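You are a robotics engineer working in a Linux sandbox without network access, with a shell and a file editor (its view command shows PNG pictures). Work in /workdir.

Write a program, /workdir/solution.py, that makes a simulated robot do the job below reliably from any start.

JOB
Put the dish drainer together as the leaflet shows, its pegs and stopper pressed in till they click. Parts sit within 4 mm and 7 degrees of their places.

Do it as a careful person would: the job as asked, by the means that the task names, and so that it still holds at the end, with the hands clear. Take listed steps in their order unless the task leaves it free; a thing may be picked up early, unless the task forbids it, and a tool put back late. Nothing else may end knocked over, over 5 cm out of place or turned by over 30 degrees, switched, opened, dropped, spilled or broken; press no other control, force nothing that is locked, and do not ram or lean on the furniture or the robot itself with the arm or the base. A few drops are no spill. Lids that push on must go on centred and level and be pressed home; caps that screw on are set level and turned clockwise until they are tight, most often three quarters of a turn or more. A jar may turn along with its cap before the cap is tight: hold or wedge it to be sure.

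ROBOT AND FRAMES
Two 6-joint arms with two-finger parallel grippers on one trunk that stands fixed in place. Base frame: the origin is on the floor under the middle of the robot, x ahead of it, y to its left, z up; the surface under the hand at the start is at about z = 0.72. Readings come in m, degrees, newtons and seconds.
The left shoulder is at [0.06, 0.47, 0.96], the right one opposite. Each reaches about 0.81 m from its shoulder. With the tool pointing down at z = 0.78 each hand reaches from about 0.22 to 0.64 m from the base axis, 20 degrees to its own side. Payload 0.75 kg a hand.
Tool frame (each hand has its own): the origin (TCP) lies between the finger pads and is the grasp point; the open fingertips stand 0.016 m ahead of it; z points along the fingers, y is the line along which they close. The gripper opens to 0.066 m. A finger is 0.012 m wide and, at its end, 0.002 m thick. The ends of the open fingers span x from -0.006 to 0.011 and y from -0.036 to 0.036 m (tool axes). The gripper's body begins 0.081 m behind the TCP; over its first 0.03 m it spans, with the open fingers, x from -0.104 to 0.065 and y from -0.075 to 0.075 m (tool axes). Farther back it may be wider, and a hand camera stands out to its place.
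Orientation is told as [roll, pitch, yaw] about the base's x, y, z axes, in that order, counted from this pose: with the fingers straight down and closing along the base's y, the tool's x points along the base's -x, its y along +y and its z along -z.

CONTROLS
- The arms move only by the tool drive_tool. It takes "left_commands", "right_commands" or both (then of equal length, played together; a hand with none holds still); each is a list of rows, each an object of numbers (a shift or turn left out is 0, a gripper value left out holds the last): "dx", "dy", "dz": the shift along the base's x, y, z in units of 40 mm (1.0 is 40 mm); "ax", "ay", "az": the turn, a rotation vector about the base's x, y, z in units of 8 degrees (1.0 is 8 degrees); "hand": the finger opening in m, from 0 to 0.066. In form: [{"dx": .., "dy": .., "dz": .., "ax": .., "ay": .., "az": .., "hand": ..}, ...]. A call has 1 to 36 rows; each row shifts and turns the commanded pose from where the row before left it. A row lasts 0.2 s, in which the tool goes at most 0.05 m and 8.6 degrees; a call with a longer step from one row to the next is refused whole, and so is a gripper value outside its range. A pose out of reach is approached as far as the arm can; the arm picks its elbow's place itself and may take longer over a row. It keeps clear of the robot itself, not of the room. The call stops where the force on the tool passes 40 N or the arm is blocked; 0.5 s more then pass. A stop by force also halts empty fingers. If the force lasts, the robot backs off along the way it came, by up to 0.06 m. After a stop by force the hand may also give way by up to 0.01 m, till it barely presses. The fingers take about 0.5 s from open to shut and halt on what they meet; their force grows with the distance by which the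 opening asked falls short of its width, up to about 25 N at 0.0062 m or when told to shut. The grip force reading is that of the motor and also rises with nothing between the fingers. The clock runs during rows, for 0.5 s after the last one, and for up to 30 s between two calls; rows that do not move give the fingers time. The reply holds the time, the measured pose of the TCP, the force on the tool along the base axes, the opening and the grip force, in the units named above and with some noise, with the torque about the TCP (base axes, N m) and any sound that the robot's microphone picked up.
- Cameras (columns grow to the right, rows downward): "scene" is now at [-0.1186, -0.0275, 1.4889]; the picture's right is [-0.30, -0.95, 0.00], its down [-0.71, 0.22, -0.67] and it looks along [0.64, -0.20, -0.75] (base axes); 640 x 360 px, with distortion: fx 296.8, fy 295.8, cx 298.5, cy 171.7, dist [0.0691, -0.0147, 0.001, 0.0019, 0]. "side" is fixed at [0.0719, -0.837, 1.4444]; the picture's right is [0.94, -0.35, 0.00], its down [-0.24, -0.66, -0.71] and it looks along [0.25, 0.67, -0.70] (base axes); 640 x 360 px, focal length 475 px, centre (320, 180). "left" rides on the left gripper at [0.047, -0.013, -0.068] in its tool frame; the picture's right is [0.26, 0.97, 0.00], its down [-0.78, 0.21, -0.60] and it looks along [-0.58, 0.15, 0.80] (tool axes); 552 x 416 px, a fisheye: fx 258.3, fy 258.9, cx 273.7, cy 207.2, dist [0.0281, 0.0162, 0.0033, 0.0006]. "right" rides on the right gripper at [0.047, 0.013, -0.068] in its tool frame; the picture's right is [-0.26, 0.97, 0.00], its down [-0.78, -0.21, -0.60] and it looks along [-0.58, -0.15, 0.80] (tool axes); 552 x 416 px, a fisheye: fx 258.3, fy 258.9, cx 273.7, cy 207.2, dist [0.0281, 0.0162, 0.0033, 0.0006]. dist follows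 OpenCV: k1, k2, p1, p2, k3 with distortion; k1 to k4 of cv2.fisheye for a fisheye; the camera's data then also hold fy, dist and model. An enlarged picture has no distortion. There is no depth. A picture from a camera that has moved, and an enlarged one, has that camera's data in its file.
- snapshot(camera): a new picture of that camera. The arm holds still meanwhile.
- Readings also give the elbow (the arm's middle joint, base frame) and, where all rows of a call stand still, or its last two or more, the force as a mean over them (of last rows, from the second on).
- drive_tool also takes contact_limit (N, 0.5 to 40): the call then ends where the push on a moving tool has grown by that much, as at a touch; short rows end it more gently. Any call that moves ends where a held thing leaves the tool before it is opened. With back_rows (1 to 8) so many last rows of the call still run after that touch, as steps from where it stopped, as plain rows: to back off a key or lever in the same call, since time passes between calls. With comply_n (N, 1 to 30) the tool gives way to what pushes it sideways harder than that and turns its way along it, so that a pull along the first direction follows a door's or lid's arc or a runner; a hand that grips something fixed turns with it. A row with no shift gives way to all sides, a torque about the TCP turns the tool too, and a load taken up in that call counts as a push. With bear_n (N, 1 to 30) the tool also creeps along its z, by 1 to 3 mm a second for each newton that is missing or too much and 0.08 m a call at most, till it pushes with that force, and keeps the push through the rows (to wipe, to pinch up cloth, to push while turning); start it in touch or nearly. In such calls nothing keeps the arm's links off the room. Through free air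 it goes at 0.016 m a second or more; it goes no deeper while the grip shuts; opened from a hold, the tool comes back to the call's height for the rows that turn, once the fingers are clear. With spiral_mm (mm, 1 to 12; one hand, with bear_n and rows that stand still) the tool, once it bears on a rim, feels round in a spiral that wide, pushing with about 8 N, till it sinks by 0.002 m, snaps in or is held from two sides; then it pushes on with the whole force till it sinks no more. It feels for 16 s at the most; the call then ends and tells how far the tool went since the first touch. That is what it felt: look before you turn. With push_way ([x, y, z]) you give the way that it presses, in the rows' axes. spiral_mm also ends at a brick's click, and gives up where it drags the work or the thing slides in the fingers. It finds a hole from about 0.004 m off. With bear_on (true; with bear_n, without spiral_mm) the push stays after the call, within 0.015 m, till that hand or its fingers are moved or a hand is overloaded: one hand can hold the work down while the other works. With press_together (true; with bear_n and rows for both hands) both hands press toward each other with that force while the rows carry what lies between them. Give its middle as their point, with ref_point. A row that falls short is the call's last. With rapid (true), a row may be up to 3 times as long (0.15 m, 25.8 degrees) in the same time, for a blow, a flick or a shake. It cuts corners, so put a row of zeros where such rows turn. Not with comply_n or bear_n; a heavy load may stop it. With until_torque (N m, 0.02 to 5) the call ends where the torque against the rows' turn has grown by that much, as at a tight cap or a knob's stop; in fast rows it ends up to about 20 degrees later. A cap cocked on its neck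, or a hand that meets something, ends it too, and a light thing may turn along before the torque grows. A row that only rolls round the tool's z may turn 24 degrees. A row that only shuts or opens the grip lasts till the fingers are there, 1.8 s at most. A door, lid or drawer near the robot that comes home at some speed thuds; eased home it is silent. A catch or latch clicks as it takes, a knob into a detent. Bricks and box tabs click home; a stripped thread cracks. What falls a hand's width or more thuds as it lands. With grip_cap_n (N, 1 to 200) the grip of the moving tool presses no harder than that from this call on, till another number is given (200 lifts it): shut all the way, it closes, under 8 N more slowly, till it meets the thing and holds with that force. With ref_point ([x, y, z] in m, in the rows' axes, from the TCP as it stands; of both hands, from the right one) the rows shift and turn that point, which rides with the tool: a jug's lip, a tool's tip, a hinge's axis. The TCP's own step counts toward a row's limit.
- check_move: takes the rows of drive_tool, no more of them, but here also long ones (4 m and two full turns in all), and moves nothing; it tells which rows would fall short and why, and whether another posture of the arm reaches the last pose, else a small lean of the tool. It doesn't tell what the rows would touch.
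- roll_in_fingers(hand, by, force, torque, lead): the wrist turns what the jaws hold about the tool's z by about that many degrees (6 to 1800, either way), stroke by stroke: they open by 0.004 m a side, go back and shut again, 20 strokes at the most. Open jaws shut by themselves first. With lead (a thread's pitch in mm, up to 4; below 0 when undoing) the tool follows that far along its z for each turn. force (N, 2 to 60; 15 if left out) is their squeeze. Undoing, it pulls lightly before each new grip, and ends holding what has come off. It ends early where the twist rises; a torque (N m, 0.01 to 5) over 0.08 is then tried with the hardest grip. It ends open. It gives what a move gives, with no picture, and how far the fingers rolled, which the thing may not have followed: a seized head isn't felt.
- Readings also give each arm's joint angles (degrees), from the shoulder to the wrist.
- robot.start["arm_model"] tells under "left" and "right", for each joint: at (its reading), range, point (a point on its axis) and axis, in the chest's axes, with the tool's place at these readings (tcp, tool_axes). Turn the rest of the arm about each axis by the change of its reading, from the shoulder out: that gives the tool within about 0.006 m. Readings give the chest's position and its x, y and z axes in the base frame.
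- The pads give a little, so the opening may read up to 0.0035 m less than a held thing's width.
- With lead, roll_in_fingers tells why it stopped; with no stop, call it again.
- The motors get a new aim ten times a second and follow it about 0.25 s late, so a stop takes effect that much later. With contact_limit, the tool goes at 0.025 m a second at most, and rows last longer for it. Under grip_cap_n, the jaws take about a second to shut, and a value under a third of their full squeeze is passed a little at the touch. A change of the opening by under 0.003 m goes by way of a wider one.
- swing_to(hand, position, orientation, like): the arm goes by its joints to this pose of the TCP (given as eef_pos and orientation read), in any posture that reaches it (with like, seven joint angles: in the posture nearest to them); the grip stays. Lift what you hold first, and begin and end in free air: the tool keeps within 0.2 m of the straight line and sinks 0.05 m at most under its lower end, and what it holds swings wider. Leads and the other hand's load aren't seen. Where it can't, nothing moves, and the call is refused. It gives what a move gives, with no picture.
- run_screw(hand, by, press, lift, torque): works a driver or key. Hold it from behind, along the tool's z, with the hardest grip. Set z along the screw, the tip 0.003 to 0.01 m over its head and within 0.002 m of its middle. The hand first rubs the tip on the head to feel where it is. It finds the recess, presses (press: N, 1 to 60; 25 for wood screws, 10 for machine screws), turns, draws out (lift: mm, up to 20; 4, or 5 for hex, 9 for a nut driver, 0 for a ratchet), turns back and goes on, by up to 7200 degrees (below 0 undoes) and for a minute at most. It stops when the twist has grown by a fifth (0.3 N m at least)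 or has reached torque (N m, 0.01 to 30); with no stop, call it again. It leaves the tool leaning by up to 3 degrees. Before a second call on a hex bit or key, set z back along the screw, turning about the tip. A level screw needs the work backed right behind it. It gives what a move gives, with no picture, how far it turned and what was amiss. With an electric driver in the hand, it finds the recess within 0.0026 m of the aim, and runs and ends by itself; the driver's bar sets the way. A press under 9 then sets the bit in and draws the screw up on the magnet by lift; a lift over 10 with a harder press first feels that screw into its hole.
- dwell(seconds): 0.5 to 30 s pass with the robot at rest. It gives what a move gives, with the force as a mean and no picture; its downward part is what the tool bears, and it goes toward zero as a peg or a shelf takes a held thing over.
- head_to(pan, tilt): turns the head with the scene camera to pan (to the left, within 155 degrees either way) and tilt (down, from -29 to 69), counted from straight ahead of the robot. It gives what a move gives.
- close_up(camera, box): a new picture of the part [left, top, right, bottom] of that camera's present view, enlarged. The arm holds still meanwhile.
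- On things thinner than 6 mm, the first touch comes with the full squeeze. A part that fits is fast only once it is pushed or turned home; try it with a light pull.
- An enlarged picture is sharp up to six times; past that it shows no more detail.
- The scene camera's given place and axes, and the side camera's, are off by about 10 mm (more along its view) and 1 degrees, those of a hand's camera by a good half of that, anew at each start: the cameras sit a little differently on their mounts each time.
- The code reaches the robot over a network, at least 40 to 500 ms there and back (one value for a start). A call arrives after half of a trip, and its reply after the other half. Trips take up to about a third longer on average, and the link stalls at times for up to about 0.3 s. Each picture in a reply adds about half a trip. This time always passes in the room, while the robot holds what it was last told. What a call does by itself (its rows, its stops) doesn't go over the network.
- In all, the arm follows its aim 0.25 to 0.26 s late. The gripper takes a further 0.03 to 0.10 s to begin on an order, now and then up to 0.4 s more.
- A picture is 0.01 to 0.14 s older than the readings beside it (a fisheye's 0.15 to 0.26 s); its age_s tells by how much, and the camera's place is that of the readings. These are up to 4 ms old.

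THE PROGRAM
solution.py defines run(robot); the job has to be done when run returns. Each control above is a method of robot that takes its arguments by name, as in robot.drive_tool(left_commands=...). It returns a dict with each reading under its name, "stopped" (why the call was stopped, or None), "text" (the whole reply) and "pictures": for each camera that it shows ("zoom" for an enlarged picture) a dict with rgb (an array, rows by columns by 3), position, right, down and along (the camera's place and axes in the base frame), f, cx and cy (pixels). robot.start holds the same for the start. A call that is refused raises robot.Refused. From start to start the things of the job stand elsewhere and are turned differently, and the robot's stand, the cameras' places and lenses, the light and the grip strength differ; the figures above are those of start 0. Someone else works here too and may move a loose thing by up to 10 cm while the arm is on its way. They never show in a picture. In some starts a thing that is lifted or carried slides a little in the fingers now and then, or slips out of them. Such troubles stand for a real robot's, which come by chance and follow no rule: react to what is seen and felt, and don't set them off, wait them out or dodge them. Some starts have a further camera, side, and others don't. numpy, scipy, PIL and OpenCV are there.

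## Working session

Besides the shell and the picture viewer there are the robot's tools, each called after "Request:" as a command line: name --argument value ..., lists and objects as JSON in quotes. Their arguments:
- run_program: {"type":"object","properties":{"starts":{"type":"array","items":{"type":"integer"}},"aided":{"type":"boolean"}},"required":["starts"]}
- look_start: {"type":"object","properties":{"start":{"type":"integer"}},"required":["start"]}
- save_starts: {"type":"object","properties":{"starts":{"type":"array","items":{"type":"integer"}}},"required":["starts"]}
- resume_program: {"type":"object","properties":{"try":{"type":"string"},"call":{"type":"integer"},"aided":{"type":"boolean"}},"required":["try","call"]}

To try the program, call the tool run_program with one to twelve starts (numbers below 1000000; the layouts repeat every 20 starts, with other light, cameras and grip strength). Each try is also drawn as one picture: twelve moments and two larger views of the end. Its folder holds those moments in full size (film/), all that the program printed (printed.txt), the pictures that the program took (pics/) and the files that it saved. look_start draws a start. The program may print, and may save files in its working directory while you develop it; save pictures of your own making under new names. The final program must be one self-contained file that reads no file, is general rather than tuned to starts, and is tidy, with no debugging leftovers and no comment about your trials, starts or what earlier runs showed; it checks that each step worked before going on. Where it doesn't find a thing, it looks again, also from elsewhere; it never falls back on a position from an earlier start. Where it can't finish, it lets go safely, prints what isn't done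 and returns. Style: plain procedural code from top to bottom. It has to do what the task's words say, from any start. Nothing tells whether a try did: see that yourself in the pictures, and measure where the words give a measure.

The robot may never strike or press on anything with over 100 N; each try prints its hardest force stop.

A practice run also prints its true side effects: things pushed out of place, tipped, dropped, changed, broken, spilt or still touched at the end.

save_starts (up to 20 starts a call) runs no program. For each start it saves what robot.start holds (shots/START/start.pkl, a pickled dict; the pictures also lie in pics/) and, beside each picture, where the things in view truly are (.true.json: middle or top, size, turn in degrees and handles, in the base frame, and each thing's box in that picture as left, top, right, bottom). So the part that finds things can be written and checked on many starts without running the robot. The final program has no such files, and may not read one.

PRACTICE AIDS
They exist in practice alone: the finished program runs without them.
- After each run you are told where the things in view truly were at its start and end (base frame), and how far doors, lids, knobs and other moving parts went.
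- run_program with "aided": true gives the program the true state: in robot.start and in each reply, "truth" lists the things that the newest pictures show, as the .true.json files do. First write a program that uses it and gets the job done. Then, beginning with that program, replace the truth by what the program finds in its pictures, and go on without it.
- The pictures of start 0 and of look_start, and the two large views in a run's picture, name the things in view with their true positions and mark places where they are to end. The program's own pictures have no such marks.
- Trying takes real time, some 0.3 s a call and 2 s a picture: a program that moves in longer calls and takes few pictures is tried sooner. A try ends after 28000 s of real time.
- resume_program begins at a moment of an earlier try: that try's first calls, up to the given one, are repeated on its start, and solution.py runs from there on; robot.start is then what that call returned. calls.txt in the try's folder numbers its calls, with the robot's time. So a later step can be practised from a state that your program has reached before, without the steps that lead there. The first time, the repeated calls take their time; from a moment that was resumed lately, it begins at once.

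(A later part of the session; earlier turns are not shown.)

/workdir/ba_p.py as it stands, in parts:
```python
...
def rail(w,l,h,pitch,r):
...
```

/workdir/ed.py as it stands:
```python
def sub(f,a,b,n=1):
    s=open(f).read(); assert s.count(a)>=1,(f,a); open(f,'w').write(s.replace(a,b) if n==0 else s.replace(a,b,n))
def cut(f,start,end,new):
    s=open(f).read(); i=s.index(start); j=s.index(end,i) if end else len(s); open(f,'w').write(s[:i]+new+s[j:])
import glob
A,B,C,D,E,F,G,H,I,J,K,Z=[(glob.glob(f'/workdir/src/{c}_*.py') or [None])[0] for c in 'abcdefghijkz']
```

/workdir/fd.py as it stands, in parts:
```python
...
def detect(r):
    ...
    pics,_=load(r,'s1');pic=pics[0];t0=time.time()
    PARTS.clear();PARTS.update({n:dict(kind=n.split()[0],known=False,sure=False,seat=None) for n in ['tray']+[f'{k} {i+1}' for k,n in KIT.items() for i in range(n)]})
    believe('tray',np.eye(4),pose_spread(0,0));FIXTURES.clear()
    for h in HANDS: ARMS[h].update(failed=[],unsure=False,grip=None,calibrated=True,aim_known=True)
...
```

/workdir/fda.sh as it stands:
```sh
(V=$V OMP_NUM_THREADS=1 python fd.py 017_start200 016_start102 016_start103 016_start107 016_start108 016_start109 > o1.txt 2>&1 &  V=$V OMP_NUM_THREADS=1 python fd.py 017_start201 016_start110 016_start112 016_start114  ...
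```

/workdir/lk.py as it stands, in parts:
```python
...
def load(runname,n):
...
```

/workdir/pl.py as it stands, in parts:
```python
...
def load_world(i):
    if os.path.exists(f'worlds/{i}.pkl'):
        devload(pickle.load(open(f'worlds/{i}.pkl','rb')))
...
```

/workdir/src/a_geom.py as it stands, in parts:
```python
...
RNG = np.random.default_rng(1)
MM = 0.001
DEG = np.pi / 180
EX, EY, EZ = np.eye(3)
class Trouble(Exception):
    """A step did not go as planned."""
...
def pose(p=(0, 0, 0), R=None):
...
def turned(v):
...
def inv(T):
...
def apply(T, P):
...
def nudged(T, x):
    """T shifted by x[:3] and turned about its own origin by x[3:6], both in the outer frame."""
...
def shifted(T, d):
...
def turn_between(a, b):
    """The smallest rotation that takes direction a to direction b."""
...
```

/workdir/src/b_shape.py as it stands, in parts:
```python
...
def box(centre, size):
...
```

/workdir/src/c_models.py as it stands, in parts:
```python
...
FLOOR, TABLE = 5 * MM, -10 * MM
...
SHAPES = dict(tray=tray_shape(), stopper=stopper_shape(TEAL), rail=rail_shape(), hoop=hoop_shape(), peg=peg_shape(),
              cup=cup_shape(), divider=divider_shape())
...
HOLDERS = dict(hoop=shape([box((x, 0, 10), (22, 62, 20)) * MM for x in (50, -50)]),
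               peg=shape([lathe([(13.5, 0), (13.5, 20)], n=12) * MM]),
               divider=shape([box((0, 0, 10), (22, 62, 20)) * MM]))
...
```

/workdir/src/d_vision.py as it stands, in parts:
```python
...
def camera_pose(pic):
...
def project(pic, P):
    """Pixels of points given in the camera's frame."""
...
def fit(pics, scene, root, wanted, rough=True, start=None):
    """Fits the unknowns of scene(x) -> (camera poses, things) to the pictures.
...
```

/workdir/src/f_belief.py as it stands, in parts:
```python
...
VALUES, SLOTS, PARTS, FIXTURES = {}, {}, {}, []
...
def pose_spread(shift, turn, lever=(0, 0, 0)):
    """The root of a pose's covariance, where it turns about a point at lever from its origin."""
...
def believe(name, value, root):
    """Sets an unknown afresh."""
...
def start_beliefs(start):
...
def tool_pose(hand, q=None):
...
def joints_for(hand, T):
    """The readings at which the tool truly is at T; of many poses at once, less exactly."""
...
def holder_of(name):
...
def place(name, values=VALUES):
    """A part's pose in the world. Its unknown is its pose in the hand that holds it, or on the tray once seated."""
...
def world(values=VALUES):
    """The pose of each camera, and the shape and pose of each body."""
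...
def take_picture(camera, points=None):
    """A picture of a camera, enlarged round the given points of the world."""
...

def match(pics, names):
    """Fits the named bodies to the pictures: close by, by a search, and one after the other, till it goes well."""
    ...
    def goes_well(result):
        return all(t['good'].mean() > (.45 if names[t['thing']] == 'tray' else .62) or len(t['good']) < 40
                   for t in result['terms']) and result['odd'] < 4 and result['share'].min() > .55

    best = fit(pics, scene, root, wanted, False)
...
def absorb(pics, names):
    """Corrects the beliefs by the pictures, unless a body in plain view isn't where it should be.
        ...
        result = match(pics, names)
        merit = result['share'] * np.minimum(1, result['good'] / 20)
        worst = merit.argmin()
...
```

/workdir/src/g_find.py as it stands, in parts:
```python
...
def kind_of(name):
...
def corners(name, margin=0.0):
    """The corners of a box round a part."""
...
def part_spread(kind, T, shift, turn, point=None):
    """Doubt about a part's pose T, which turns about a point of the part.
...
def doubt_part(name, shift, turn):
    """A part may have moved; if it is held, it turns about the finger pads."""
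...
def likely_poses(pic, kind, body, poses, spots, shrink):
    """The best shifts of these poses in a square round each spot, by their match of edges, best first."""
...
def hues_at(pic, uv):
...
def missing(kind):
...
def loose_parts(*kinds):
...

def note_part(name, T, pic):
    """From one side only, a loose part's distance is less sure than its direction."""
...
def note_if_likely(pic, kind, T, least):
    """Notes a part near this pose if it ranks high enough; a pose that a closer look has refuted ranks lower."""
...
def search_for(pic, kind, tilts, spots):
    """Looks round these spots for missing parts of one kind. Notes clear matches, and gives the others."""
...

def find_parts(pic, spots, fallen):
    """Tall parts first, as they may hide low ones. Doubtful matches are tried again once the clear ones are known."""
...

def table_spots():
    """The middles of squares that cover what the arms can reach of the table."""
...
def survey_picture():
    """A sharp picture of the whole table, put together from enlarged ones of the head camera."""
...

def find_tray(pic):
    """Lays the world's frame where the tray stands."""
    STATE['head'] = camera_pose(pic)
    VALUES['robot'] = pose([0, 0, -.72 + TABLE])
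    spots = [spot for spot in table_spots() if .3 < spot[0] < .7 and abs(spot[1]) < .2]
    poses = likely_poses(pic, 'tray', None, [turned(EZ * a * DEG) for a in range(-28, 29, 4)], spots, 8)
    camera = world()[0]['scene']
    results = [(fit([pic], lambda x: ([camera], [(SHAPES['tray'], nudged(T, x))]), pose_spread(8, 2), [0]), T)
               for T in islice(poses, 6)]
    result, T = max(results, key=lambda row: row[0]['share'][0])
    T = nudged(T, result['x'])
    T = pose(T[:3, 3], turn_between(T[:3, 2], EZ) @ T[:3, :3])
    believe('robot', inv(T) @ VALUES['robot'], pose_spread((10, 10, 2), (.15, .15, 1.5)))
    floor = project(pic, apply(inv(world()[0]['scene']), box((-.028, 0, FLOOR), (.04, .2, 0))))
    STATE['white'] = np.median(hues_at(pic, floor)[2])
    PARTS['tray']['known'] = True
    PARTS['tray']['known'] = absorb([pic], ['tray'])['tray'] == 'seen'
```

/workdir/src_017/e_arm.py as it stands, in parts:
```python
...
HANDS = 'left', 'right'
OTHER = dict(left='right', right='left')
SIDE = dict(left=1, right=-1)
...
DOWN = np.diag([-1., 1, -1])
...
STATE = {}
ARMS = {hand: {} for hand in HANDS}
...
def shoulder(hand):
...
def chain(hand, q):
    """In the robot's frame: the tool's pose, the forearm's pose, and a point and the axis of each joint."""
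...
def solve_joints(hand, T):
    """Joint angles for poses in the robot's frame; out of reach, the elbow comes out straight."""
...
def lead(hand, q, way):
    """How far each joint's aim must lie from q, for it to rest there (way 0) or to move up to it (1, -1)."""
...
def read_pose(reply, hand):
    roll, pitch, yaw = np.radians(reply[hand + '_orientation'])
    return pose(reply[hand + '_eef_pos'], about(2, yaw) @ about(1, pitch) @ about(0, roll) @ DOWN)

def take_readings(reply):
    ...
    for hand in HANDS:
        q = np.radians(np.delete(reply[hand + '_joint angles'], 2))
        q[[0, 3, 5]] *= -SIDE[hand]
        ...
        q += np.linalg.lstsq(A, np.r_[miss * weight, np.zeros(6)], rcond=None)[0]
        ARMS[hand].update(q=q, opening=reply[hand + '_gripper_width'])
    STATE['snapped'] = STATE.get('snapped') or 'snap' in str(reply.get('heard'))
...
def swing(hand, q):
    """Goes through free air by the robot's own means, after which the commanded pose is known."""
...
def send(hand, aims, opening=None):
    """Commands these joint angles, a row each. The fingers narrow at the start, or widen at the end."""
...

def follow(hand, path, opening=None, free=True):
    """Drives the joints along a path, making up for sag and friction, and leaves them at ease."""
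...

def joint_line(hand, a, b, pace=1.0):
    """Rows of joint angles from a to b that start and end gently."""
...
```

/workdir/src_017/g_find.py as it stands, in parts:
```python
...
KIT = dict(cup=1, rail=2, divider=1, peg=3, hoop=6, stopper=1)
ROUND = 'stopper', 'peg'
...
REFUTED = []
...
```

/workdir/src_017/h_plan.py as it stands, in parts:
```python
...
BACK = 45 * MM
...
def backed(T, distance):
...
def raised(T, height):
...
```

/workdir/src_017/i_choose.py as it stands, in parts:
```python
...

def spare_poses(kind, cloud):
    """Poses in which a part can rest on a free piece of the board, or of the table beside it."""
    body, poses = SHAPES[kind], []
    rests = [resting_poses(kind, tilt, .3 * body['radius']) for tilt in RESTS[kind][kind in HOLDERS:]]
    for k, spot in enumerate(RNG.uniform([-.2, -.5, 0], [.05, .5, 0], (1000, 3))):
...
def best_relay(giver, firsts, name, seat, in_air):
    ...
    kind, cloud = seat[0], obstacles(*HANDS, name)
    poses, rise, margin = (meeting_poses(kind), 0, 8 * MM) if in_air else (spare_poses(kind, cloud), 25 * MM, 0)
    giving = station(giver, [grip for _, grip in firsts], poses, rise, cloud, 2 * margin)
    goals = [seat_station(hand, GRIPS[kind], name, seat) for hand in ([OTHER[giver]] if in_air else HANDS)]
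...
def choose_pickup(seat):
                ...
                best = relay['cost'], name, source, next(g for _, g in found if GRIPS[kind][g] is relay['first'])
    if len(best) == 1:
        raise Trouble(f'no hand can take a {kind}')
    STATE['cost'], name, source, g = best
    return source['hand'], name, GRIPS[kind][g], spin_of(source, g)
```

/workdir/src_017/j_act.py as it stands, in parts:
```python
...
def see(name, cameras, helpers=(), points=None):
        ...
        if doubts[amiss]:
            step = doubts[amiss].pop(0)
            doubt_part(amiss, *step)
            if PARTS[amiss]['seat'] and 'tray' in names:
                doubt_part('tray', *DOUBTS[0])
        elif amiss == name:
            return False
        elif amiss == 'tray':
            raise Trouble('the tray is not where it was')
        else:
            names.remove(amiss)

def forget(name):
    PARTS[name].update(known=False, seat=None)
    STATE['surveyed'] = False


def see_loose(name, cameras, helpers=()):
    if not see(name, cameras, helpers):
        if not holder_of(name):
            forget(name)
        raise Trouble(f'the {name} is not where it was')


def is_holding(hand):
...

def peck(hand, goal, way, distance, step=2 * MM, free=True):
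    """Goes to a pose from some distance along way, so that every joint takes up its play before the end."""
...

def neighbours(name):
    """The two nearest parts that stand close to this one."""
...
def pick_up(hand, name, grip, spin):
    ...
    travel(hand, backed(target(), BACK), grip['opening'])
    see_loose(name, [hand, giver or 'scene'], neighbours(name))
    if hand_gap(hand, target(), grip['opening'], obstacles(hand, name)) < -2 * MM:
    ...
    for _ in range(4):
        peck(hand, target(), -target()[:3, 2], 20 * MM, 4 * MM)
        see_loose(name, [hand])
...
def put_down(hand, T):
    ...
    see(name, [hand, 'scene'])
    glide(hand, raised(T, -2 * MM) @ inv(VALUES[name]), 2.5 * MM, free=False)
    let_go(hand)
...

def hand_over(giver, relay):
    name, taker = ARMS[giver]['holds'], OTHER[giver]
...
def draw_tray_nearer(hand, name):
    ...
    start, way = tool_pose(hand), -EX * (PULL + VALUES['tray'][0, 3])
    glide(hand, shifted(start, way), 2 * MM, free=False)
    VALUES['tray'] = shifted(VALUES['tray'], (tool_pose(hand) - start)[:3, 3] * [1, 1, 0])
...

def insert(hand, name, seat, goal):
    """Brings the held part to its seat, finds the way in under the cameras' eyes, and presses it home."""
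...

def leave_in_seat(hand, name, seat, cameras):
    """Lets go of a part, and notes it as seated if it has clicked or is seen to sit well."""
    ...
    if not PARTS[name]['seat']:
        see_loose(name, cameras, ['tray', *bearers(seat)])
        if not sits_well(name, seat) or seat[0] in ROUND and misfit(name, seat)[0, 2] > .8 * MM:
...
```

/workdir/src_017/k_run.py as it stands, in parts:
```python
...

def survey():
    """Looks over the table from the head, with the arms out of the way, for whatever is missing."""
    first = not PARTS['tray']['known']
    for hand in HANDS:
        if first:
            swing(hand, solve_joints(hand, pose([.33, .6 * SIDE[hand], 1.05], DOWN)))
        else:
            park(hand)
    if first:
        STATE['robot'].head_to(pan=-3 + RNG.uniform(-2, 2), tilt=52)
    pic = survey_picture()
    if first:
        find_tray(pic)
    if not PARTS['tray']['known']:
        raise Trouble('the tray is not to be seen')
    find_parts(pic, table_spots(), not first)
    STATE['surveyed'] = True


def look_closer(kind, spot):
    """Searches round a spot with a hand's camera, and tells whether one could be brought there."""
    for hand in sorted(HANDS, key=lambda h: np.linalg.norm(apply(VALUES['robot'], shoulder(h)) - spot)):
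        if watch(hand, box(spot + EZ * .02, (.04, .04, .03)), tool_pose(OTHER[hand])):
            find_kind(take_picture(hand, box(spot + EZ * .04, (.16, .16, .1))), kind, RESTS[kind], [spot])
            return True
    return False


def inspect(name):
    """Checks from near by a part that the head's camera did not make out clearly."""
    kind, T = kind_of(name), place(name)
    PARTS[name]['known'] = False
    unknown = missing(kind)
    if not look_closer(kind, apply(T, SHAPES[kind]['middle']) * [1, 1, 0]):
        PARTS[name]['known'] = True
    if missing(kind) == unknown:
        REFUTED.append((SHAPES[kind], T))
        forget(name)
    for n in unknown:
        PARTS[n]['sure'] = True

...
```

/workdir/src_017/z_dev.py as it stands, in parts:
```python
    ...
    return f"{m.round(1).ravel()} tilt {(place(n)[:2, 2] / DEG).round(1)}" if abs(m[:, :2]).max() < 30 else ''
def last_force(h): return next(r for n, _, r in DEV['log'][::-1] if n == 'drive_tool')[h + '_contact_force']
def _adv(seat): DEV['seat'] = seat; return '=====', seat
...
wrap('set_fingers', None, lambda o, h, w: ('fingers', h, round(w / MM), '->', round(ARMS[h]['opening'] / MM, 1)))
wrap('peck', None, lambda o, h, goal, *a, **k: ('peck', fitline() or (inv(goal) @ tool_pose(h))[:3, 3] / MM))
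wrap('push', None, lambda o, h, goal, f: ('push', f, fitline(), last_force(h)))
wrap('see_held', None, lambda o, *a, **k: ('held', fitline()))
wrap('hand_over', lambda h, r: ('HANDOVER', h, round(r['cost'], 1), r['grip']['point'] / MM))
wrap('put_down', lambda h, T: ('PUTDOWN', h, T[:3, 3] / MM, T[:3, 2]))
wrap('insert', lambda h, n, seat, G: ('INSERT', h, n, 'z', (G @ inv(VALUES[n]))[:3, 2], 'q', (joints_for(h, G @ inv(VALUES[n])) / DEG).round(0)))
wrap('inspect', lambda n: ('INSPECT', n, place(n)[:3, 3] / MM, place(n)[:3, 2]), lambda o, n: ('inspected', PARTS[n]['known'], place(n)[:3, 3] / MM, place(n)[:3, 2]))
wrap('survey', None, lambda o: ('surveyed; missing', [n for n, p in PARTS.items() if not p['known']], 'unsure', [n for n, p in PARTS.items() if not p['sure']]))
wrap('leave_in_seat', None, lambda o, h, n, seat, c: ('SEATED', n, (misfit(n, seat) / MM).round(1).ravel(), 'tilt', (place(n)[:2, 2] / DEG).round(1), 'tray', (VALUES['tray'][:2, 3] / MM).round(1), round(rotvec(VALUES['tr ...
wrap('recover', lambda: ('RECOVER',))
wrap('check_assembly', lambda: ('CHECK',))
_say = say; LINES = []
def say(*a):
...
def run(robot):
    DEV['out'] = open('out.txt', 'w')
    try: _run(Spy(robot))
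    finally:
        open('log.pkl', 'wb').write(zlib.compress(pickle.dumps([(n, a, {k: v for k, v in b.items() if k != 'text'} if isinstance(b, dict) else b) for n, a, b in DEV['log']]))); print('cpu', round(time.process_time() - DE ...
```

```bash
cd /workdir && cat > e6.py <<'EOF'
from ed import *
# ---- arm: a path may go on after a pause; learning gain as an argument
cut(E,'def follow(','def joint_line(','''def follow(hand, path, opening=None, gain=.35, onward=()):
    """Drives the joints along a path, and onward after a pause, making up for sag and friction; leaves them at ease.

    What they miss the end by is learnt for the next time with this gain."""
    arm = ARMS[hand]
    steps = np.diff(np.vstack([arm['q'], path]), axis=0)
    ways = np.sign(steps) * (abs(steps).sum(0) > .05 * DEG)
    rest = [path[-1]] * 3 + ([*onward, *[onward[-1]] * 3] if len(onward) else [])
    aims = [q + lead(hand, q, way) for q, way in zip([*path, *rest], [*ways, *[ways[-1]] * len(rest)])]
    send(hand, aims + [rest[-1] + lead(hand, rest[-1], 0)], opening)
    miss = rest[-1] - arm['q']
    if arm['aim_known'] and abs(miss).max() < 1.5 * DEG:
        arm['learnt'] += gain * np.clip(miss, -.5 * DEG, .5 * DEG) * [ways[-1] > 0, ways[-1] < 0]


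''')
# ---- belief
sub(F,"merit = result['share'] * np.minimum(1, result['good'] / 20)","merit = (result['share'] + .2 * (np.array(names) == 'tray')) * np.minimum(1, result['good'] / 20)")
sub(F,"""        return all(t['good'].mean() > (.45 if names[t['thing']] == 'tray' else .62) or len(t['good']) < 40
                   for t in result['terms']) and result['odd'] < 4 and result['share'].min() > .55
""","""        return all(t['good'].mean() > .62 - allowance(names)[t['thing']] * 1.6 or len(t['good']) < 40
                   for t in result['terms']) and result['odd'] < 4 and (result['share'] + allowance(names)).min() > .55
""")
sub(F,"(result['share'] + .2 * (np.array(names) == 'tray'))","(result['share'] + allowance(names))")
sub(F,"def match(pics, names):","""def allowance(names):
    \"\"\"The tray is white on white, and fewer of its edges show as the parts cast shadows on it.\"\"\"
    return np.array([.2 if name == 'tray' and any(part['seat'] for part in PARTS.values()) else 0 for name in names])


def match(pics, names):""")
# ---- find
cut(G,'def find_parts(','def table_spots(','''def find_parts(pic, spots, fallen, wanted=KIT):
    """Tall parts first, as they may hide low ones. Doubtful matches are tried again once the clear ones are known."""
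    for kinds in ('peg', 'divider', 'cup', 'hoop'), ('rail',), ('stopper',):
        doubtful = [row for kind in kinds if kind in wanted
                    for row in search_for(pic, kind, RESTS[kind][:None if fallen or kind == 'stopper' else 1], spots)]
        for least in (.8, .72, .5):
            for rank, kind, T in sorted(doubtful, key=lambda row: -row[0]):
                if missing(kind) and rank > .4:
                    note_if_likely(pic, kind, T, least)


''')
cut(G,'def find_tray(',None,'''def find_tray(pic):
    """Looks for the tray. The first time, this lays the world's frame where it stands."""
    if not STATE['framed']:
        STATE['head'] = camera_pose(pic)
        VALUES['robot'] = pose([0, 0, -.72 + TABLE])
    spots = table_spots()
    spots = spots[(abs(apply(inv(VALUES['robot']), spots)[:, :2] - [.5, 0]) < .2).all(1)]
    poses = likely_poses(pic, 'tray', None, [turned(EZ * a * DEG) for a in range(-28, 29, 4)], spots, 8)
    camera = world()[0]['scene']
    root = part_spread('tray', np.eye(4), 8, 7) if STATE['framed'] else pose_spread(8, 2)
    results = [(fit([pic], lambda x: ([camera], [(SHAPES['tray'], nudged(T, x))]), root, [0]), T)
               for T in islice(poses, 6)]
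    result, T = max(results, key=lambda row: row[0]['share'][0])
    T = nudged(T, result['x'])
    T = pose(T[:3, 3], turn_between(T[:3, 2], EZ) @ T[:3, :3])
    if STATE['framed']:
        believe('tray', T, part_spread('tray', T, 3, 4))
    else:
        believe('robot', inv(T) @ VALUES['robot'], pose_spread((10, 10, 2), (.15, .15, 1.5)))
        floor = project(pic, apply(inv(world()[0]['scene']), box((-.028, 0, FLOOR), (.04, .2, 0))))
        STATE['white'] = np.median(hues_at(pic, floor)[2])
    PARTS['tray']['known'] = True
    if absorb([pic], ['tray'])['tray'] != 'seen':
        PARTS['tray']['known'] = False
        raise Trouble('the tray is not to be seen')
    STATE['framed'] = True
''')
# ---- choose
sub(I,'''def spare_poses(kind, cloud):
    """Poses in which a part can rest on a free piece of the board, or of the table beside it."""''','''def spare_poses(kind, tilts, cloud):
    """Poses in which a part can rest at one of these tilts on a free piece of the board, or of the table beside it."""''')
sub(I,"for tilt in RESTS[kind][kind in HOLDERS:]]","for tilt in tilts]")
sub(I,"    poses, rise, margin = (meeting_poses(kind), 0, 8 * MM) if in_air else (spare_poses(kind, cloud), 25 * MM, 0)\n",
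"""    poses = meeting_poses(kind) if in_air else spare_poses(kind, RESTS[kind][kind in HOLDERS:], cloud)
    rise, margin = (0, 8 * MM) if in_air else (25 * MM, 0)
""")
sub(I,"""    if len(best) == 1:
        raise Trouble(f'no hand can take a {kind}')
    STATE['cost'], name, source, g = best
""","""    if len(best) == 1:
        for name in loose_parts(kind):
            refute(name)
        raise Trouble(f'no hand can take a {kind}')
    STATE['cost'], name, source, g = best
""")
sub(G,"def note_part(name, T, pic):",'''def forget(name):
    PARTS[name].update(known=False, seat=None)
    STATE['surveyed'] = False


def refute(name):
    """Forgets a part that has turned out not to be as it was believed."""
    REFUTED[kind_of(name)].append(place(name))
    forget(name)


def note_part(name, T, pic):''')
# ---- act
sub(J,'''def forget(name):
    PARTS[name].update(known=False, seat=None)
    STATE['surveyed'] = False


''','')
sub(J,"""            step = doubts[amiss].pop(0)
            doubt_part(amiss, *step)
            if PARTS[amiss]['seat'] and 'tray' in names:
                doubt_part('tray', *DOUBTS[0])
        elif amiss == name:
            return False
        elif amiss == 'tray':
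            raise Trouble('the tray is not where it was')
""","""            doubt_part(amiss, *doubts[amiss].pop(0))
            if PARTS[amiss]['seat']:
                doubt_part('tray', *DOUBTS[0])
        elif amiss == name:
            return False
        elif names == [amiss, name] and (amiss == 'tray' or PARTS[amiss]['seat']):
            forget('tray')
            raise Trouble('the tray is not where it was')
""")
sub(J,"""        if not holder_of(name):
            forget(name)
""","""        if not holder_of(name):
            refute(name)
""")
cut(J,'def peck(','def neighbours(','''def peck(hand, goal, way, distance, step, gain=.35, beyond=0.0):
    """Goes to a pose from some distance along way, so that every joint takes up its play before the end.

    After a pause there, it can go on beyond it."""
    start = shifted(goal, way * distance)
    path = straight_line(hand, start, goal, step)
    change = path[-1] - joints_for(hand, start)
    slack = np.where(change > 0, 1, -1) * np.maximum(.35 * DEG - abs(change), 0)
    first = joints_for(hand, start) - slack
    clear = joints_for(hand, shifted(tool_pose(hand), way * max(0, (start - tool_pose(hand))[:3, 3] @ way)))
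    path = path - np.outer(np.clip(1 - np.arange(1, len(path) + 1) / (.5 * len(path)), 0, 1), slack)
    onward = straight_line(hand, goal, shifted(goal, -way * beyond), step) if beyond else ()
    follow(hand, np.vstack([(ARMS[hand]['q'] + clear) / 2, clear, first, first, path]), None, gain, onward)


''')
sub(J,"-target()[:3, 2], 20 * MM, 4 * MM)","-target()[:3, 2], 20 * MM, 4 * MM, .5)")
sub(J,"2.5 * MM, free=False)","2.5 * MM, gain=0)")
sub(J,"2 * MM, free=False)","2 * MM, gain=0)")
sub(J,"def hand_over(giver, relay):",'''def held_grip(hand):
    return dict(ARMS[hand]['grip'], T=inv(VALUES[ARMS[hand]['holds']]), cost=0)


def set_aside(hand):
    """Puts the held part down wherever that is easy, and lying if it could not stand."""
    name = ARMS[hand]['holds']
    kind, cloud = kind_of(name), obstacles(*HANDS, name)
    spare = station(hand, [held_grip(hand)], spare_poses(kind, RESTS[kind], cloud), 25 * MM, cloud)
    spare['cost'] += 10 * (spare['poses'][:, 2, 2] > .95) * (kind in HOLDERS)
    cost, k = best_pose(spare, 0)
    if cost == np.inf:
        raise Trouble(f'there is no room to put the {name} down')
    put_down(hand, spare['poses'][k])


def hand_over(giver, relay):''')
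cut(J,'def insert(','def leave_in_seat(','''def landmarks(seat):
    """What a seat is judged by: the parts that bear it, or else the tray and the far rail."""
    return bearers(seat) if seat[0] == 'hoop' else ['tray', *(bearers(seat) or filter(None, [part_in(('rail', 1))]))]


def insert(hand, name, seat, goal):
    """Brings the held part to its seat, finds the way in under the cameras' eyes, and presses it home.

    The way down is rehearsed above the seat, till the arm has learnt to end where it should."""
    kind, arm, depth = seat[0], ARMS[hand], DEPTHS[seat[0]]
    hover, pause = raised(goal, depth + HOVER) @ inv(VALUES[name]), depth + 4 * MM

    def round_feet(size):
        return np.vstack([box(p, size) for p in apply(raised(seat_pose(seat), pause), FEET[kind])])

    def have_a_look(*slip):
        see_held(hand, cameras, landmarks(seat), np.vstack([corners(name, 8 * MM), round_feet((.06, .06, .03))]), *slip)

    def rehearse():
        peck(hand, tool_over(name, seat, pause), EZ, 8 * MM, 2 * MM, .6)
        return np.linalg.norm((misfit(name, seat) - EZ * pause) * [1, 1, .6], axis=1).max() < 1.2 * MM

    def is_in():
        return misfit(name, seat)[:, 2].max() < depth - 2 * MM

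    cameras = [hand, 'scene'] + [OTHER[hand]] * watch(OTHER[hand], round_feet((.02, .02, .004)), hover)
    arm['failed'].append(joints_for(hand, hover))
    travel(hand, hover)
    have_a_look((.7, 1.5))
    for attempt in range(6):
        exact = rehearse()
        have_a_look((.4, 2) if attempt else (.2, .5))
        for _ in range(3):
            exact = exact or rehearse()
        peck(hand, tool_over(name, seat, pause), EZ, 8 * MM, 2 * MM, 0, 7.7 * MM)
        if is_in():
            have_a_look()
        if is_in():
            break
    else:
        raise Trouble(f'the {name} does not find its way in')
    for _ in range(2):
        press_home(hand, name, seat)
        have_a_look((1, 1.5))
        if STATE['snapped'] or kind not in ROUND and misfit(name, seat)[:, 2].max() < 2 * MM:
            break
    if seat == ('rail', 0) and -VALUES['robot'][0, 3] > COMFORTABLE_REACH and sits_well(name, seat):
        draw_tray_nearer(hand, name)
        have_a_look((1, 1.5))
    leave_in_seat(hand, name, seat, cameras)
    arm['failed'].pop()


''')
sub(J,"see_loose(name, cameras, ['tray', *bearers(seat)])","see_loose(name, cameras, landmarks(seat))")
# ---- run
cut(K,'def survey():',None,'''def survey():
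    """Looks over the table from the head, with the arms out of the way, for whatever is missing."""
    first = not STATE['framed']
    for hand in HANDS:
        if first:
            swing(hand, solve_joints(hand, pose([.33, .6 * SIDE[hand], 1.05], DOWN)))
        else:
            park(hand)
    if first:
        STATE['robot'].head_to(pan=-3 + RNG.uniform(-2, 2), tilt=52)
    pic = survey_picture()
    if not PARTS['tray']['known']:
        find_tray(pic)
    find_parts(pic, table_spots(), not first)
    STATE['surveyed'] = True


def get_ready():
    if not PARTS['tray']['known']:
        survey()
    for hand in HANDS:
        if not ARMS[hand]['calibrated']:
            calibrate(hand)
        if not ARMS[hand]['calibrated']:
            raise Trouble(f"the {hand} hand's camera does not make out the tray")


def look_closer(kind, spot):
    """Searches round a spot with a hand's camera."""
    for hand in sorted(HANDS, key=lambda h: np.linalg.norm(apply(VALUES['robot'], shoulder(h)) - spot)):
        if watch(hand, box(spot + EZ * .02, (.04, .04, .03)), tool_pose(OTHER[hand])):
            return find_parts(take_picture(hand, box(spot + EZ * .04, (.16, .16, .1))), [spot], True, [kind])


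def take_stock(kind):
    """Makes sure of where the loose parts are. If the head sees none of this kind, the hands go looking."""
    for name in loose_parts('stopper', 'rail', 'cup'):
        if not see(name, ['scene']):
            forget(name)
    if not STATE['surveyed'] or not loose_parts(kind):
        survey()
    last_seen = [place(name)[:3, 3] for name in missing(kind) if name in VALUES] or [np.zeros(3)]
    for spot in sorted(table_spots(), key=lambda spot: np.linalg.norm(spot - last_seen, axis=1).min())[:20]:
        if not loose_parts(kind):
            look_closer(kind, spot)


def advance(seat):
    """Takes the next step towards filling a seat."""
    hand = next((hand for hand in HANDS if ARMS[hand]['holds']), None)
    if hand and seat[0] in ROUND and STATE['snapped']:
        return leave_in_seat(hand, ARMS[hand]['holds'], seat, [hand, 'scene'])
    if not PARTS['tray']['known']:
        return survey()
    if hand is None:
        take_stock(seat[0])
        return pick_up(*choose_pickup(seat))
    if ARMS[hand]['unsure']:
        return set_aside(hand)
    name, grip = ARMS[hand]['holds'], held_grip(hand)
    goal = seat_station(hand, [grip], name, seat)
    cost, k = best_pose(goal, 0)
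    relay = choose_relay(hand, [(0, grip)], name, seat) if cost > RELAY_COST + 3 else dict(cost=np.inf)
    if relay['cost'] < cost:
        return hand_over(hand, relay) if relay['in_air'] else put_down(hand, relay['pose'])
    if cost == np.inf:
        raise Trouble(f'the {hand} hand cannot bring the {name} to its seat')
    insert(hand, name, seat, goal['poses'][k])


def fill(seat):
    for _ in range(8):
        if not part_in(seat):
            advance(seat)
    if not part_in(seat):
        raise Trouble(f'no {seat[0]} gets to its seat')


def recover():
    """After a trouble: notes what the hands still hold, and takes them out of tight places."""
    for hand in HANDS:
        arm = ARMS[hand]
        if not arm['aim_known']:
            swing(hand, arm['q'])
        if arm['holds'] and not is_holding(hand):
            believe(arm['holds'], place(arm['holds']), pose_spread(0, 0))
            forget(arm['holds'])
            arm['holds'] = None
    for hand in sorted(HANDS, key=lambda h: bool(ARMS[h]['holds'])) if STATE['framed'] else []:
        arm, name = ARMS[hand], ARMS[hand]['holds']
        tight = gap_between(moving_bodies(hand, arm['q'], arm['opening']), obstacles(hand, name)) < 10 * MM
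        if not name and arm['grip'] and (tight or not STATE['surveyed']):
            set_fingers(hand, max(arm['opening'], arm['grip']['opening']))
            glide(hand, backed(tool_pose(hand), BACK * .7), 5 * MM)
        elif name and tight and not (kind_of(name) in ROUND and STATE['snapped']):
            glide(hand, raised(tool_pose(hand), lift_height(name)), 3 * MM)
    for hand in HANDS:
        if not ARMS[hand]['holds'] and STATE['framed']:
            park(hand)
    for hand in HANDS:
        if ARMS[hand]['holds'] and ARMS[hand]['unsure']:
            ARMS[hand]['unsure'] = not see(ARMS[hand]['holds'], [hand, 'scene'])


def check_assembly():
    """With the hands clear, looks once more at the parts that no click holds; frees the seat of any that sits badly."""
    for hand in HANDS:
        park(hand)
    for seat in SEATS[::-1]:
        name = part_in(seat)
        if name and seat[0] in ('hoop', 'cup', 'divider'):
            doubt_part(name, .5, 1)
            if not see(name, ['scene'], landmarks(seat)):
                forget(name)
            elif not sits_well(name, seat):
                believe(name, place(name), part_spread(seat[0], place(name), 2, 3))
                PARTS[name]['seat'] = None


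def clear_hand(hand):
    if ARMS[hand]['holds']:
        set_aside(hand)
    park(hand)


def attempt(step, *arguments):
    """Does a step, and tells whether it went without trouble."""
    try:
        step(*arguments)
        return True
    except (Trouble, STATE['robot'].Refused) as trouble:
        print('Trouble:', trouble)
        return False


def persist(times, step, *arguments):
    """Tries a step up to so many times, tidying up after each trouble; tells whether it worked."""
    for _ in range(times):
        if attempt(step, *arguments):
            return True
        if not attempt(recover):
            attempt(recover)
    return False


def assemble():
    """Fills the seats in the leaflet's order, and tells whether all the parts sit well in the end."""
    for _ in range(3):
        if not all(persist(8, fill, seat) for seat in SEATS) or not persist(3, check_assembly):
            return False
        if all(part_in(seat) for seat in SEATS):
            return True
    return False


def run(robot):
    STATE.update(robot=robot, framed=False, surveyed=False, snapped=False)
    PARTS.update({name: dict(kind=name.split()[0], known=False, seat=None)
                  for name in ['tray'] + [f'{kind} {i + 1}' for kind, count in KIT.items() for i in range(count)]})
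    start_beliefs(robot.start)
    if persist(4, get_ready) and assemble():
        print('The dish drainer is put together.')
        return
    for hand in HANDS if STATE['framed'] else []:
        persist(2, clear_hand, hand)
    print('Not done:', ', '.join(f'{kind} {i + 1}' for kind, i in SEATS if not part_in((kind, i))) or 'the last check')
''')
# ---- dev
cut(Z,"wrap('inspect'","wrap('leave_in_seat'","""wrap('survey', None, lambda o: ('surveyed; missing', [n for n, p in PARTS.items() if not p['known']]))
wrap('look_closer', lambda k, s: ('LOOKCLOSER', k, s))
wrap('set_aside', lambda h: ('SETASIDE', h))
wrap('draw_tray_nearer', lambda h, n: ('DRAW', h))
""")
sub(Z,"lambda o, h, goal, *a, **k: ('peck', fitline()","lambda o, h, goal, *a, **k: ('peck' if len(a) < 5 else 'PECK', fitline()")
sub(Z,"_say = say; LINES","""def assemble():
    bad = 0
    for seat in SEATS:
        if not all(bearers(seat)): continue
        if not persist(4, fill, seat):
            print('GAVE UP', seat); bad += 1
            for hand in HANDS: persist(2, clear_hand, hand)
            if bad > 1 or any(ARMS[h]['holds'] for h in HANDS): return False
    return persist(2, check_assembly) and all(part_in(seat) for seat in SEATS)
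_say = say; LINES""")
sub(Z,"    try: _run(Spy(robot))\n","    try: _run(Spy(robot))\n    except Exception:\n        import traceback; print(traceback.format_exc()[-900:])\n")
EOF
python e6.py && grep -n "free=" src/*.py; cat src/a_geom.py | head -30; sed -n 1,40p lk.py
```

```text
from itertools import islice, product

import numpy as np
import cv2
from scipy.spatial import ConvexHull
from scipy.spatial.transform import Rotation

cv2.setNumThreads(1)
RNG = np.random.default_rng(1)
MM = 0.001
DEG = np.pi / 180
EX, EY, EZ = np.eye(3)


class Trouble(Exception):
    """A step did not go as planned."""


# ---------------------------------------------------------------- geometry

def unit(v):
    v = np.asarray(v, float)
    return v / (np.linalg.norm(v, axis=-1, keepdims=True) + 1e-12)


def rot(v):
    """Rotation matrix of a rotation vector."""
    return cv2.Rodrigues(np.array(v, float))[0]


# python lk.py RUN n1 n2 ... : redo logged looks and draw them
from dev import *
import zlib
def run(r): pass
use(*[f[4] for f in sorted(glob.glob('src/[a-y]_*.py'))],'z')
DEV['save']=False
def load(runname,n):
    d=pickle.loads(zlib.decompress(open(glob.glob(f'/workdir/runs/{runname}*')[0]+f'/looks/{n}.pkl','rb').read()));devload(d)
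    return [dict(p,rgb=cv2.imdecode(j,1)[:,:,::-1].copy()) for p,j in zip(d['pics'],d['jp'])],d['names']
def redo(runname,n,W=640):
    pics,names=load(runname,n);DEV['n']=n-1;keep=[]
    global _match
    m0=_match
    def m(p,nm): r=m0(p,nm);keep.append(r);return r
    _match=m;absorb(pics,names);_match=m0
    ims=[]
    for p in pics:
        s=min(W/p['rgb'].shape[1],W*.75/p['rgb'].shape[0]) if p['rgb'].shape[1]<900 else 1
        im=draw(p,keep[0]['terms'],s);cv2.putText(im,f"{n} {p['camera']}",(3,14),0,.5,(0,255,255),1);ims.append(im)
    return ims
if __name__=='__main__':
    ims=[i for n in sys.argv[2:] for i in redo(sys.argv[1],int(n))]
    show(ims,min(3,len(ims)))
```

```bash
cd /workdir && python - <<'EOF'
from ed import *
sub(J,"elif names == [amiss, name] and (amiss == 'tray' or PARTS[amiss]['seat']):","elif names == [amiss, name] and holder_of(name):")
sub(J,"see_loose(name, [hand, giver or 'scene'], neighbours(name))","see_loose(name, [hand, giver or 'scene'], [] if giver else neighbours(name))")
sub('fd.py',"believe('tray',np.eye(4),pose_spread(0,0));FIXTURES.clear()","believe('tray',np.eye(4),pose_spread(0,0));FIXTURES.clear();STATE['framed']=False")
sub('fd.py',"known=False,sure=False,","known=False,")
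EOF
cat > dry.py <<'EOF'
# python dry.py layouts... : whole program against an ideal robot, to catch logic and planning errors
from simstart import *
import simstart,io,contextlib
G=vars(simstart)
class Mock:
    class Refused(Exception): pass
    def __init__(s):
        s.q={h:ARMS[h]['q'].copy() for h in HANDS};s.cmd={h:chain(h,s.q[h]+lead(h,s.q[h],0))[0] for h in HANDS};s.w={h:.066 for h in HANDS};s.t=0;s.start={}
        for h in HANDS: ARMS[h].update(aim=s.cmd[h].copy(),aim_known=True,learnt=np.zeros((2,6)))
    def reply(s,heard=None):
        r=dict(stopped=None,heard=heard,clock=s.t)
        for h in HANDS:
            T=chain(h,s.q[h])[0];R=T[:3,:3]@DOWN;q=s.q[h].copy();q[[0,3,5]]*=-SIDE[h]
            r.update({h+'_eef_pos':T[:3,3],h+'_orientation':np.degrees([np.arctan2(R[2,1],R[2,2]),-np.arcsin(R[2,0]),np.arctan2(R[1,0],R[0,0])]),h+'_joint angles':np.degrees(np.insert(q,2,0)),h+'_gripper_width':s.w[h],h+'_contact_force':0})
        return r
    def drive_tool(s,**kw):
        (k,rows),=kw.items();h=k.split('_')[0];heard=None;s.t+=.2*len(rows)+1
        l=ARMS[h]['learnt'];ARMS[h]['learnt']=l*0
        for r in rows:
            d=np.array([r.get(a,0) for a in('dx','dy','dz','ax','ay','az')])*np.r_[[.04]*3,[8*DEG]*3]
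            s.cmd[h]=nudged(s.cmd[h],d);a=solve_joints(h,s.cmd[h])
            if abs(a-s.q[h]).max()>.5: say('!!JUMP',h,(a/DEG).round(),(s.q[h]/DEG).round())
            s.q[h]=np.clip(s.q[h],a-lead(h,a,1),a-lead(h,a,-1))
            if 'hand' in r: s.w[h]=r['hand'] if r['hand'] else ARMS[h]['grip']['width']-.001
        ARMS[h]['learnt']=l;ARMS[h]['q']=s.q[h]
        n,seat=ARMS[h]['holds'],DEV.get('seat')
        if n and seat and kind_of(n)==seat[0]:
            m=misfit(n,seat)
            if abs(m[:,:2]).max()<.005 and m[:,2].min()<0:
                s.q[h]=joints_for(h,raised(tool_pose(h),-m[:,2].min()));heard='snap' if seat[0] in ROUND else None
        cl=obstacles(h,n,'tray') ;g=gap_between(moving_bodies(h,s.q[h],s.w[h])[2:4],cl)
        if g<.002: say('!!NEAR',h,round(g*1000,1))
        return s.reply(heard)
    def swing_to(s,**k): raise Exception('swing')
def dry(i):
    d=pickle.load(open(f'worlds/{i}.pkl','rb'));devload(d);STATE.update(framed=True,surveyed=True,snapped=False)
    for h in HANDS: ARMS[h].update(failed=[],holds=None,grip=None,unsure=False,calibrated=True,opening=.066)
    for v in REFUTED.values(): v.clear()
    DEV.update(calls=0,pics=0,clock=0,log=[],out=open(f'/tmp/dry{i}.txt','w'));STATE['robot']=Spy(Mock())
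    def tp(c,p=None): DEV['pics']+=1
    def sv():
        for h in HANDS: park(h)
        for p in PARTS.values(): p['known']=True
        STATE['surveyed']=True
    G.update(take_picture=tp,absorb=lambda p,n:dict.fromkeys(n,'seen'),survey=sv)
    t0=time.time();o=io.StringIO()
    with contextlib.redirect_stdout(o): ok=assemble()
    L=open(f'/tmp/dry{i}.txt').read()
    _p(i,ok,DEV['calls'],'calls',DEV['pics'],'pics',round(DEV['clock']),'s; cpu',round(time.time()-t0),{k:L.count(k) for k in('HANDOVER','PUTDOWN','JUMP','NEAR','DRAW') if k in L},o.getvalue().replace('\n','; ')[:600],flush=True)
_p=G['_print']
for i in sys.argv[1:]: dry(int(i))
EOF
W=1 bash fda.sh | grep -v '^  ' | cut -c1-150; (OMP_NUM_THREADS=1 python dry.py 0 1 2 > o1.txt 2>&1 & OMP_NUM_THREADS=1 python dry.py 12 7 > o2.txt 2>&1; wait); cat o1.txt o2.txt
```

```text
017_start200 None [14.  0. -7.]  stopper 1[ 1. -1.  0.] tilt 6 15+46s
016_start102 None [13.  7.  8.]  stopper 1[ 1. -1. -0.] tilt 51 3+42s
016_start103 None [-17.   5.  -0.]  cup 1[ 5. -3. -4.] tilt 6 hoop 5[ -16. -644.   -0.] tilt 0 hoop 6[76. -0. -0.] tilt 1 stopper 1[ 2. -1. -0.] tilt 
016_start107 None [-4.  5.  1.]  stopper 1[ 1. -0. -1.] tilt 113 4+45s
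016_start108 None [ -8. -16.  14.]  stopper 1[ 2. -1. -3.] tilt 53 5+43s
016_start109 None [ -7.  -3. -11.]  stopper 1[ 1. -1. -0.] tilt 2 6+37s
017_start201 None [-11.  -3. -12.]  stopper 1[-1.  1.  2.] tilt 1 15+46s
016_start110 None [-7.  9.  2.]  stopper 1[ 1. -0. -2.] tilt 112 3+39s
016_start112 None [-4.  1. -9.]  stopper 1[ 1. -0. -0.] tilt 46 3+54s
016_start114 None [-0.  2. -0.]  stopper 1[ 1. -0. -1.] tilt 0 3+56s
016_start116 None [-21.  10.  21.]  MISSING peg 3 stopper 1[ 1. -1. -2.] tilt 51 1+47s
016_start119 None [-5.  6. 10.]  stopper 1[ 2. -0.  0.] tilt 2 6+39s
0 False 377 calls 477 pics 1382 s; cpu 75 {} [29 105s] Trouble: the rail 1 does not sit well; [45 166s] Trouble: no free way for the right arm; [65 238s] Trouble: the rail 2 does not sit well; [84 303s] Trouble: the rail 2 does not sit well; [116 424s] Trouble: the hoop 3 does not sit well; [150 544s] Trouble: the hoop 4 does not sit well; [183 661s] Trouble: the hoop 5 does not sit well; [216 777s] Trouble: the hoop 6 does not sit well; [252 911s] Trouble: the hoop 2 does not sit well; [269 975s] Trouble: the hoop 2 does not sit well; [286 1040s] Trouble: the hoop 2 does not sit well; [303 1104s] Trouble: the hoop 2 does not sit well; [
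1 False 222 calls 289 pics 800 s; cpu 67 {'HANDOVER': 1} [43 150s] Trouble: the rail 2 does not sit well; [60 210s] Trouble: the rail 2 does not sit well; [77 271s] Trouble: the rail 2 does not sit well; [96 334s] Trouble: the rail 2 does not sit well; [98 346s] GAVE UP ('rail', 1); [114 400s] Trouble: no free way for the right arm; [169 594s] Trouble: the cup 1 does not sit well; [186 657s] Trouble: the cup 1 does not sit well; [203 721s] Trouble: the cup 1 does not sit well; [220 785s] Trouble: the cup 1 does not sit well; [222 800s] GAVE UP ('cup', 0); 
2 False 158 calls 218 pics 598 s; cpu 53 {'PUTDOWN': 1} [40 144s] Trouble: the rail 2 does not sit well; [58 213s] Trouble: the rail 1 does not sit well; [75 275s] Trouble: the rail 2 does not sit well; [92 337s] Trouble: the rail 1 does not sit well; [94 351s] GAVE UP ('rail', 0); [108 400s] Trouble: the rail 1 does not sit well; [124 462s] Trouble: the rail 2 does not sit well; [140 523s] Trouble: the rail 1 does not sit well; [156 584s] Trouble: the rail 1 does not sit well; [158 598s] GAVE UP ('rail', 1); 
Traceback (most recent call last):
  File "/workdir/dry.py", line 51, in <module>
    for i in sys.argv[1:]: dry(int(i))
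                           ~~~^^^^^^^^
  File "/workdir/dry.py", line 47, in dry
    with contextlib.redirect_stdout(o): ok=assemble()
                                           ~~~~~~~~^^
  File "/workdir/src/z_dev.py", line 89, in assemble
    if not persist(4, fill, seat):
           ~~~~~~~^^^^^^^^^^^^^^^
  File "/workdir/src/k_run.py", line 156, in persist
    if attempt(step, *arguments):
       ~~~~~~~^^^^^^^^^^^^^^^^^^
  File "/workdir/src/k_run.py", line 146, in attempt
    step(*arguments)
    ~~~~^^^^^^^^^^^^
  File "/workdir/src/k_run.py", line 91, in fill
    advance(seat)
    ~~~~~~~^^^^^^
  File "/workdir/src/z_dev.py", line 58, in g
    out = f(*a, **k)
  File "/workdir/src/k_run.py", line 74, in advance
    return pick_up(*choose_pickup(seat))
  File "/workdir/src/j_act.py", line 91, in pick_up
    travel(hand, backed(target(), BACK), grip['opening'])
    ~~~~~~^^^^^^^^^^^^^^^^^^^^^^^^^^^^^^^^^^^^^^^^^^^^^^^
  File "/workdir/src/h_plan.py", line 216, in travel
    follow(hand, np.vstack([joint_line(hand, a, b, pace) for a, b in zip(points, points[1:])
                 ~~~~~~~~~^^^^^^^^^^^^^^^^^^^^^^^^^^^^^^^^^^^^^^^^^^^^^^^^^^^^^^^^^^^^^^^^^^
ValueError: need at least one array to concatenate
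```

```bash
cd /workdir && python - <<'EOF'
from ed import *
sub(H,"""    follow(hand, np.vstack([joint_line(hand, a, b, pace) for a, b in zip(points, points[1:])
                            if abs(a - b).max() > 1e-4]), opening)""","""    legs = [joint_line(hand, a, b, pace) for a, b in zip(points, points[1:]) if abs(a - b).max() > 1e-4]
    follow(hand, np.vstack(legs or points), opening)""")
sub('dry.py',"""            if abs(m[:,:2]).max()<.005 and m[:,2].min()<0:
                s.q[h]=joints_for(h,raised(tool_pose(h),-m[:,2].min()));heard='snap' if seat[0] in ROUND else None
""","""            if abs(m[:,:2]).max()<.02 and m[:,2].max()<DEPTHS[seat[0]]-.001 and 'hand' not in rows[0]:
                s.q[h]=joints_for(h,tool_over(n,seat,max(0,m[:,2].mean())));heard='snap' if seat[0] in ROUND and m[0,2]<0 else None
""")
EOF
V=1 python fd.py 016_start103 016_start116 | cut -c1-400
```

```text
[0 0s] L1 s:tray=346/350 odd 0.7   0.1s
016_start103 None [-17.   5.  -0.]  cup 1[ 5. -3. -4.] tilt 6 hoop 5[ -16. -643.   -0.] tilt 1 stopper 1[ 2. -1.  0.] tilt 4 18+44s
     peg 83/18 divider 92/0 cup 75/77 hoop 80/97 rail 95/0 stopper 89/63
[0 0s] L2 s:tray=339/350 odd 1.3   0.1s
016_start116 None [-21.  10.  21.]  MISSING peg 3 stopper 1[ 1. -1. -2.] tilt 51 3+39s
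     peg 0/12 divider 91/0 cup 89/0 hoop 85/59 rail 98/0 stopper 92/58
```

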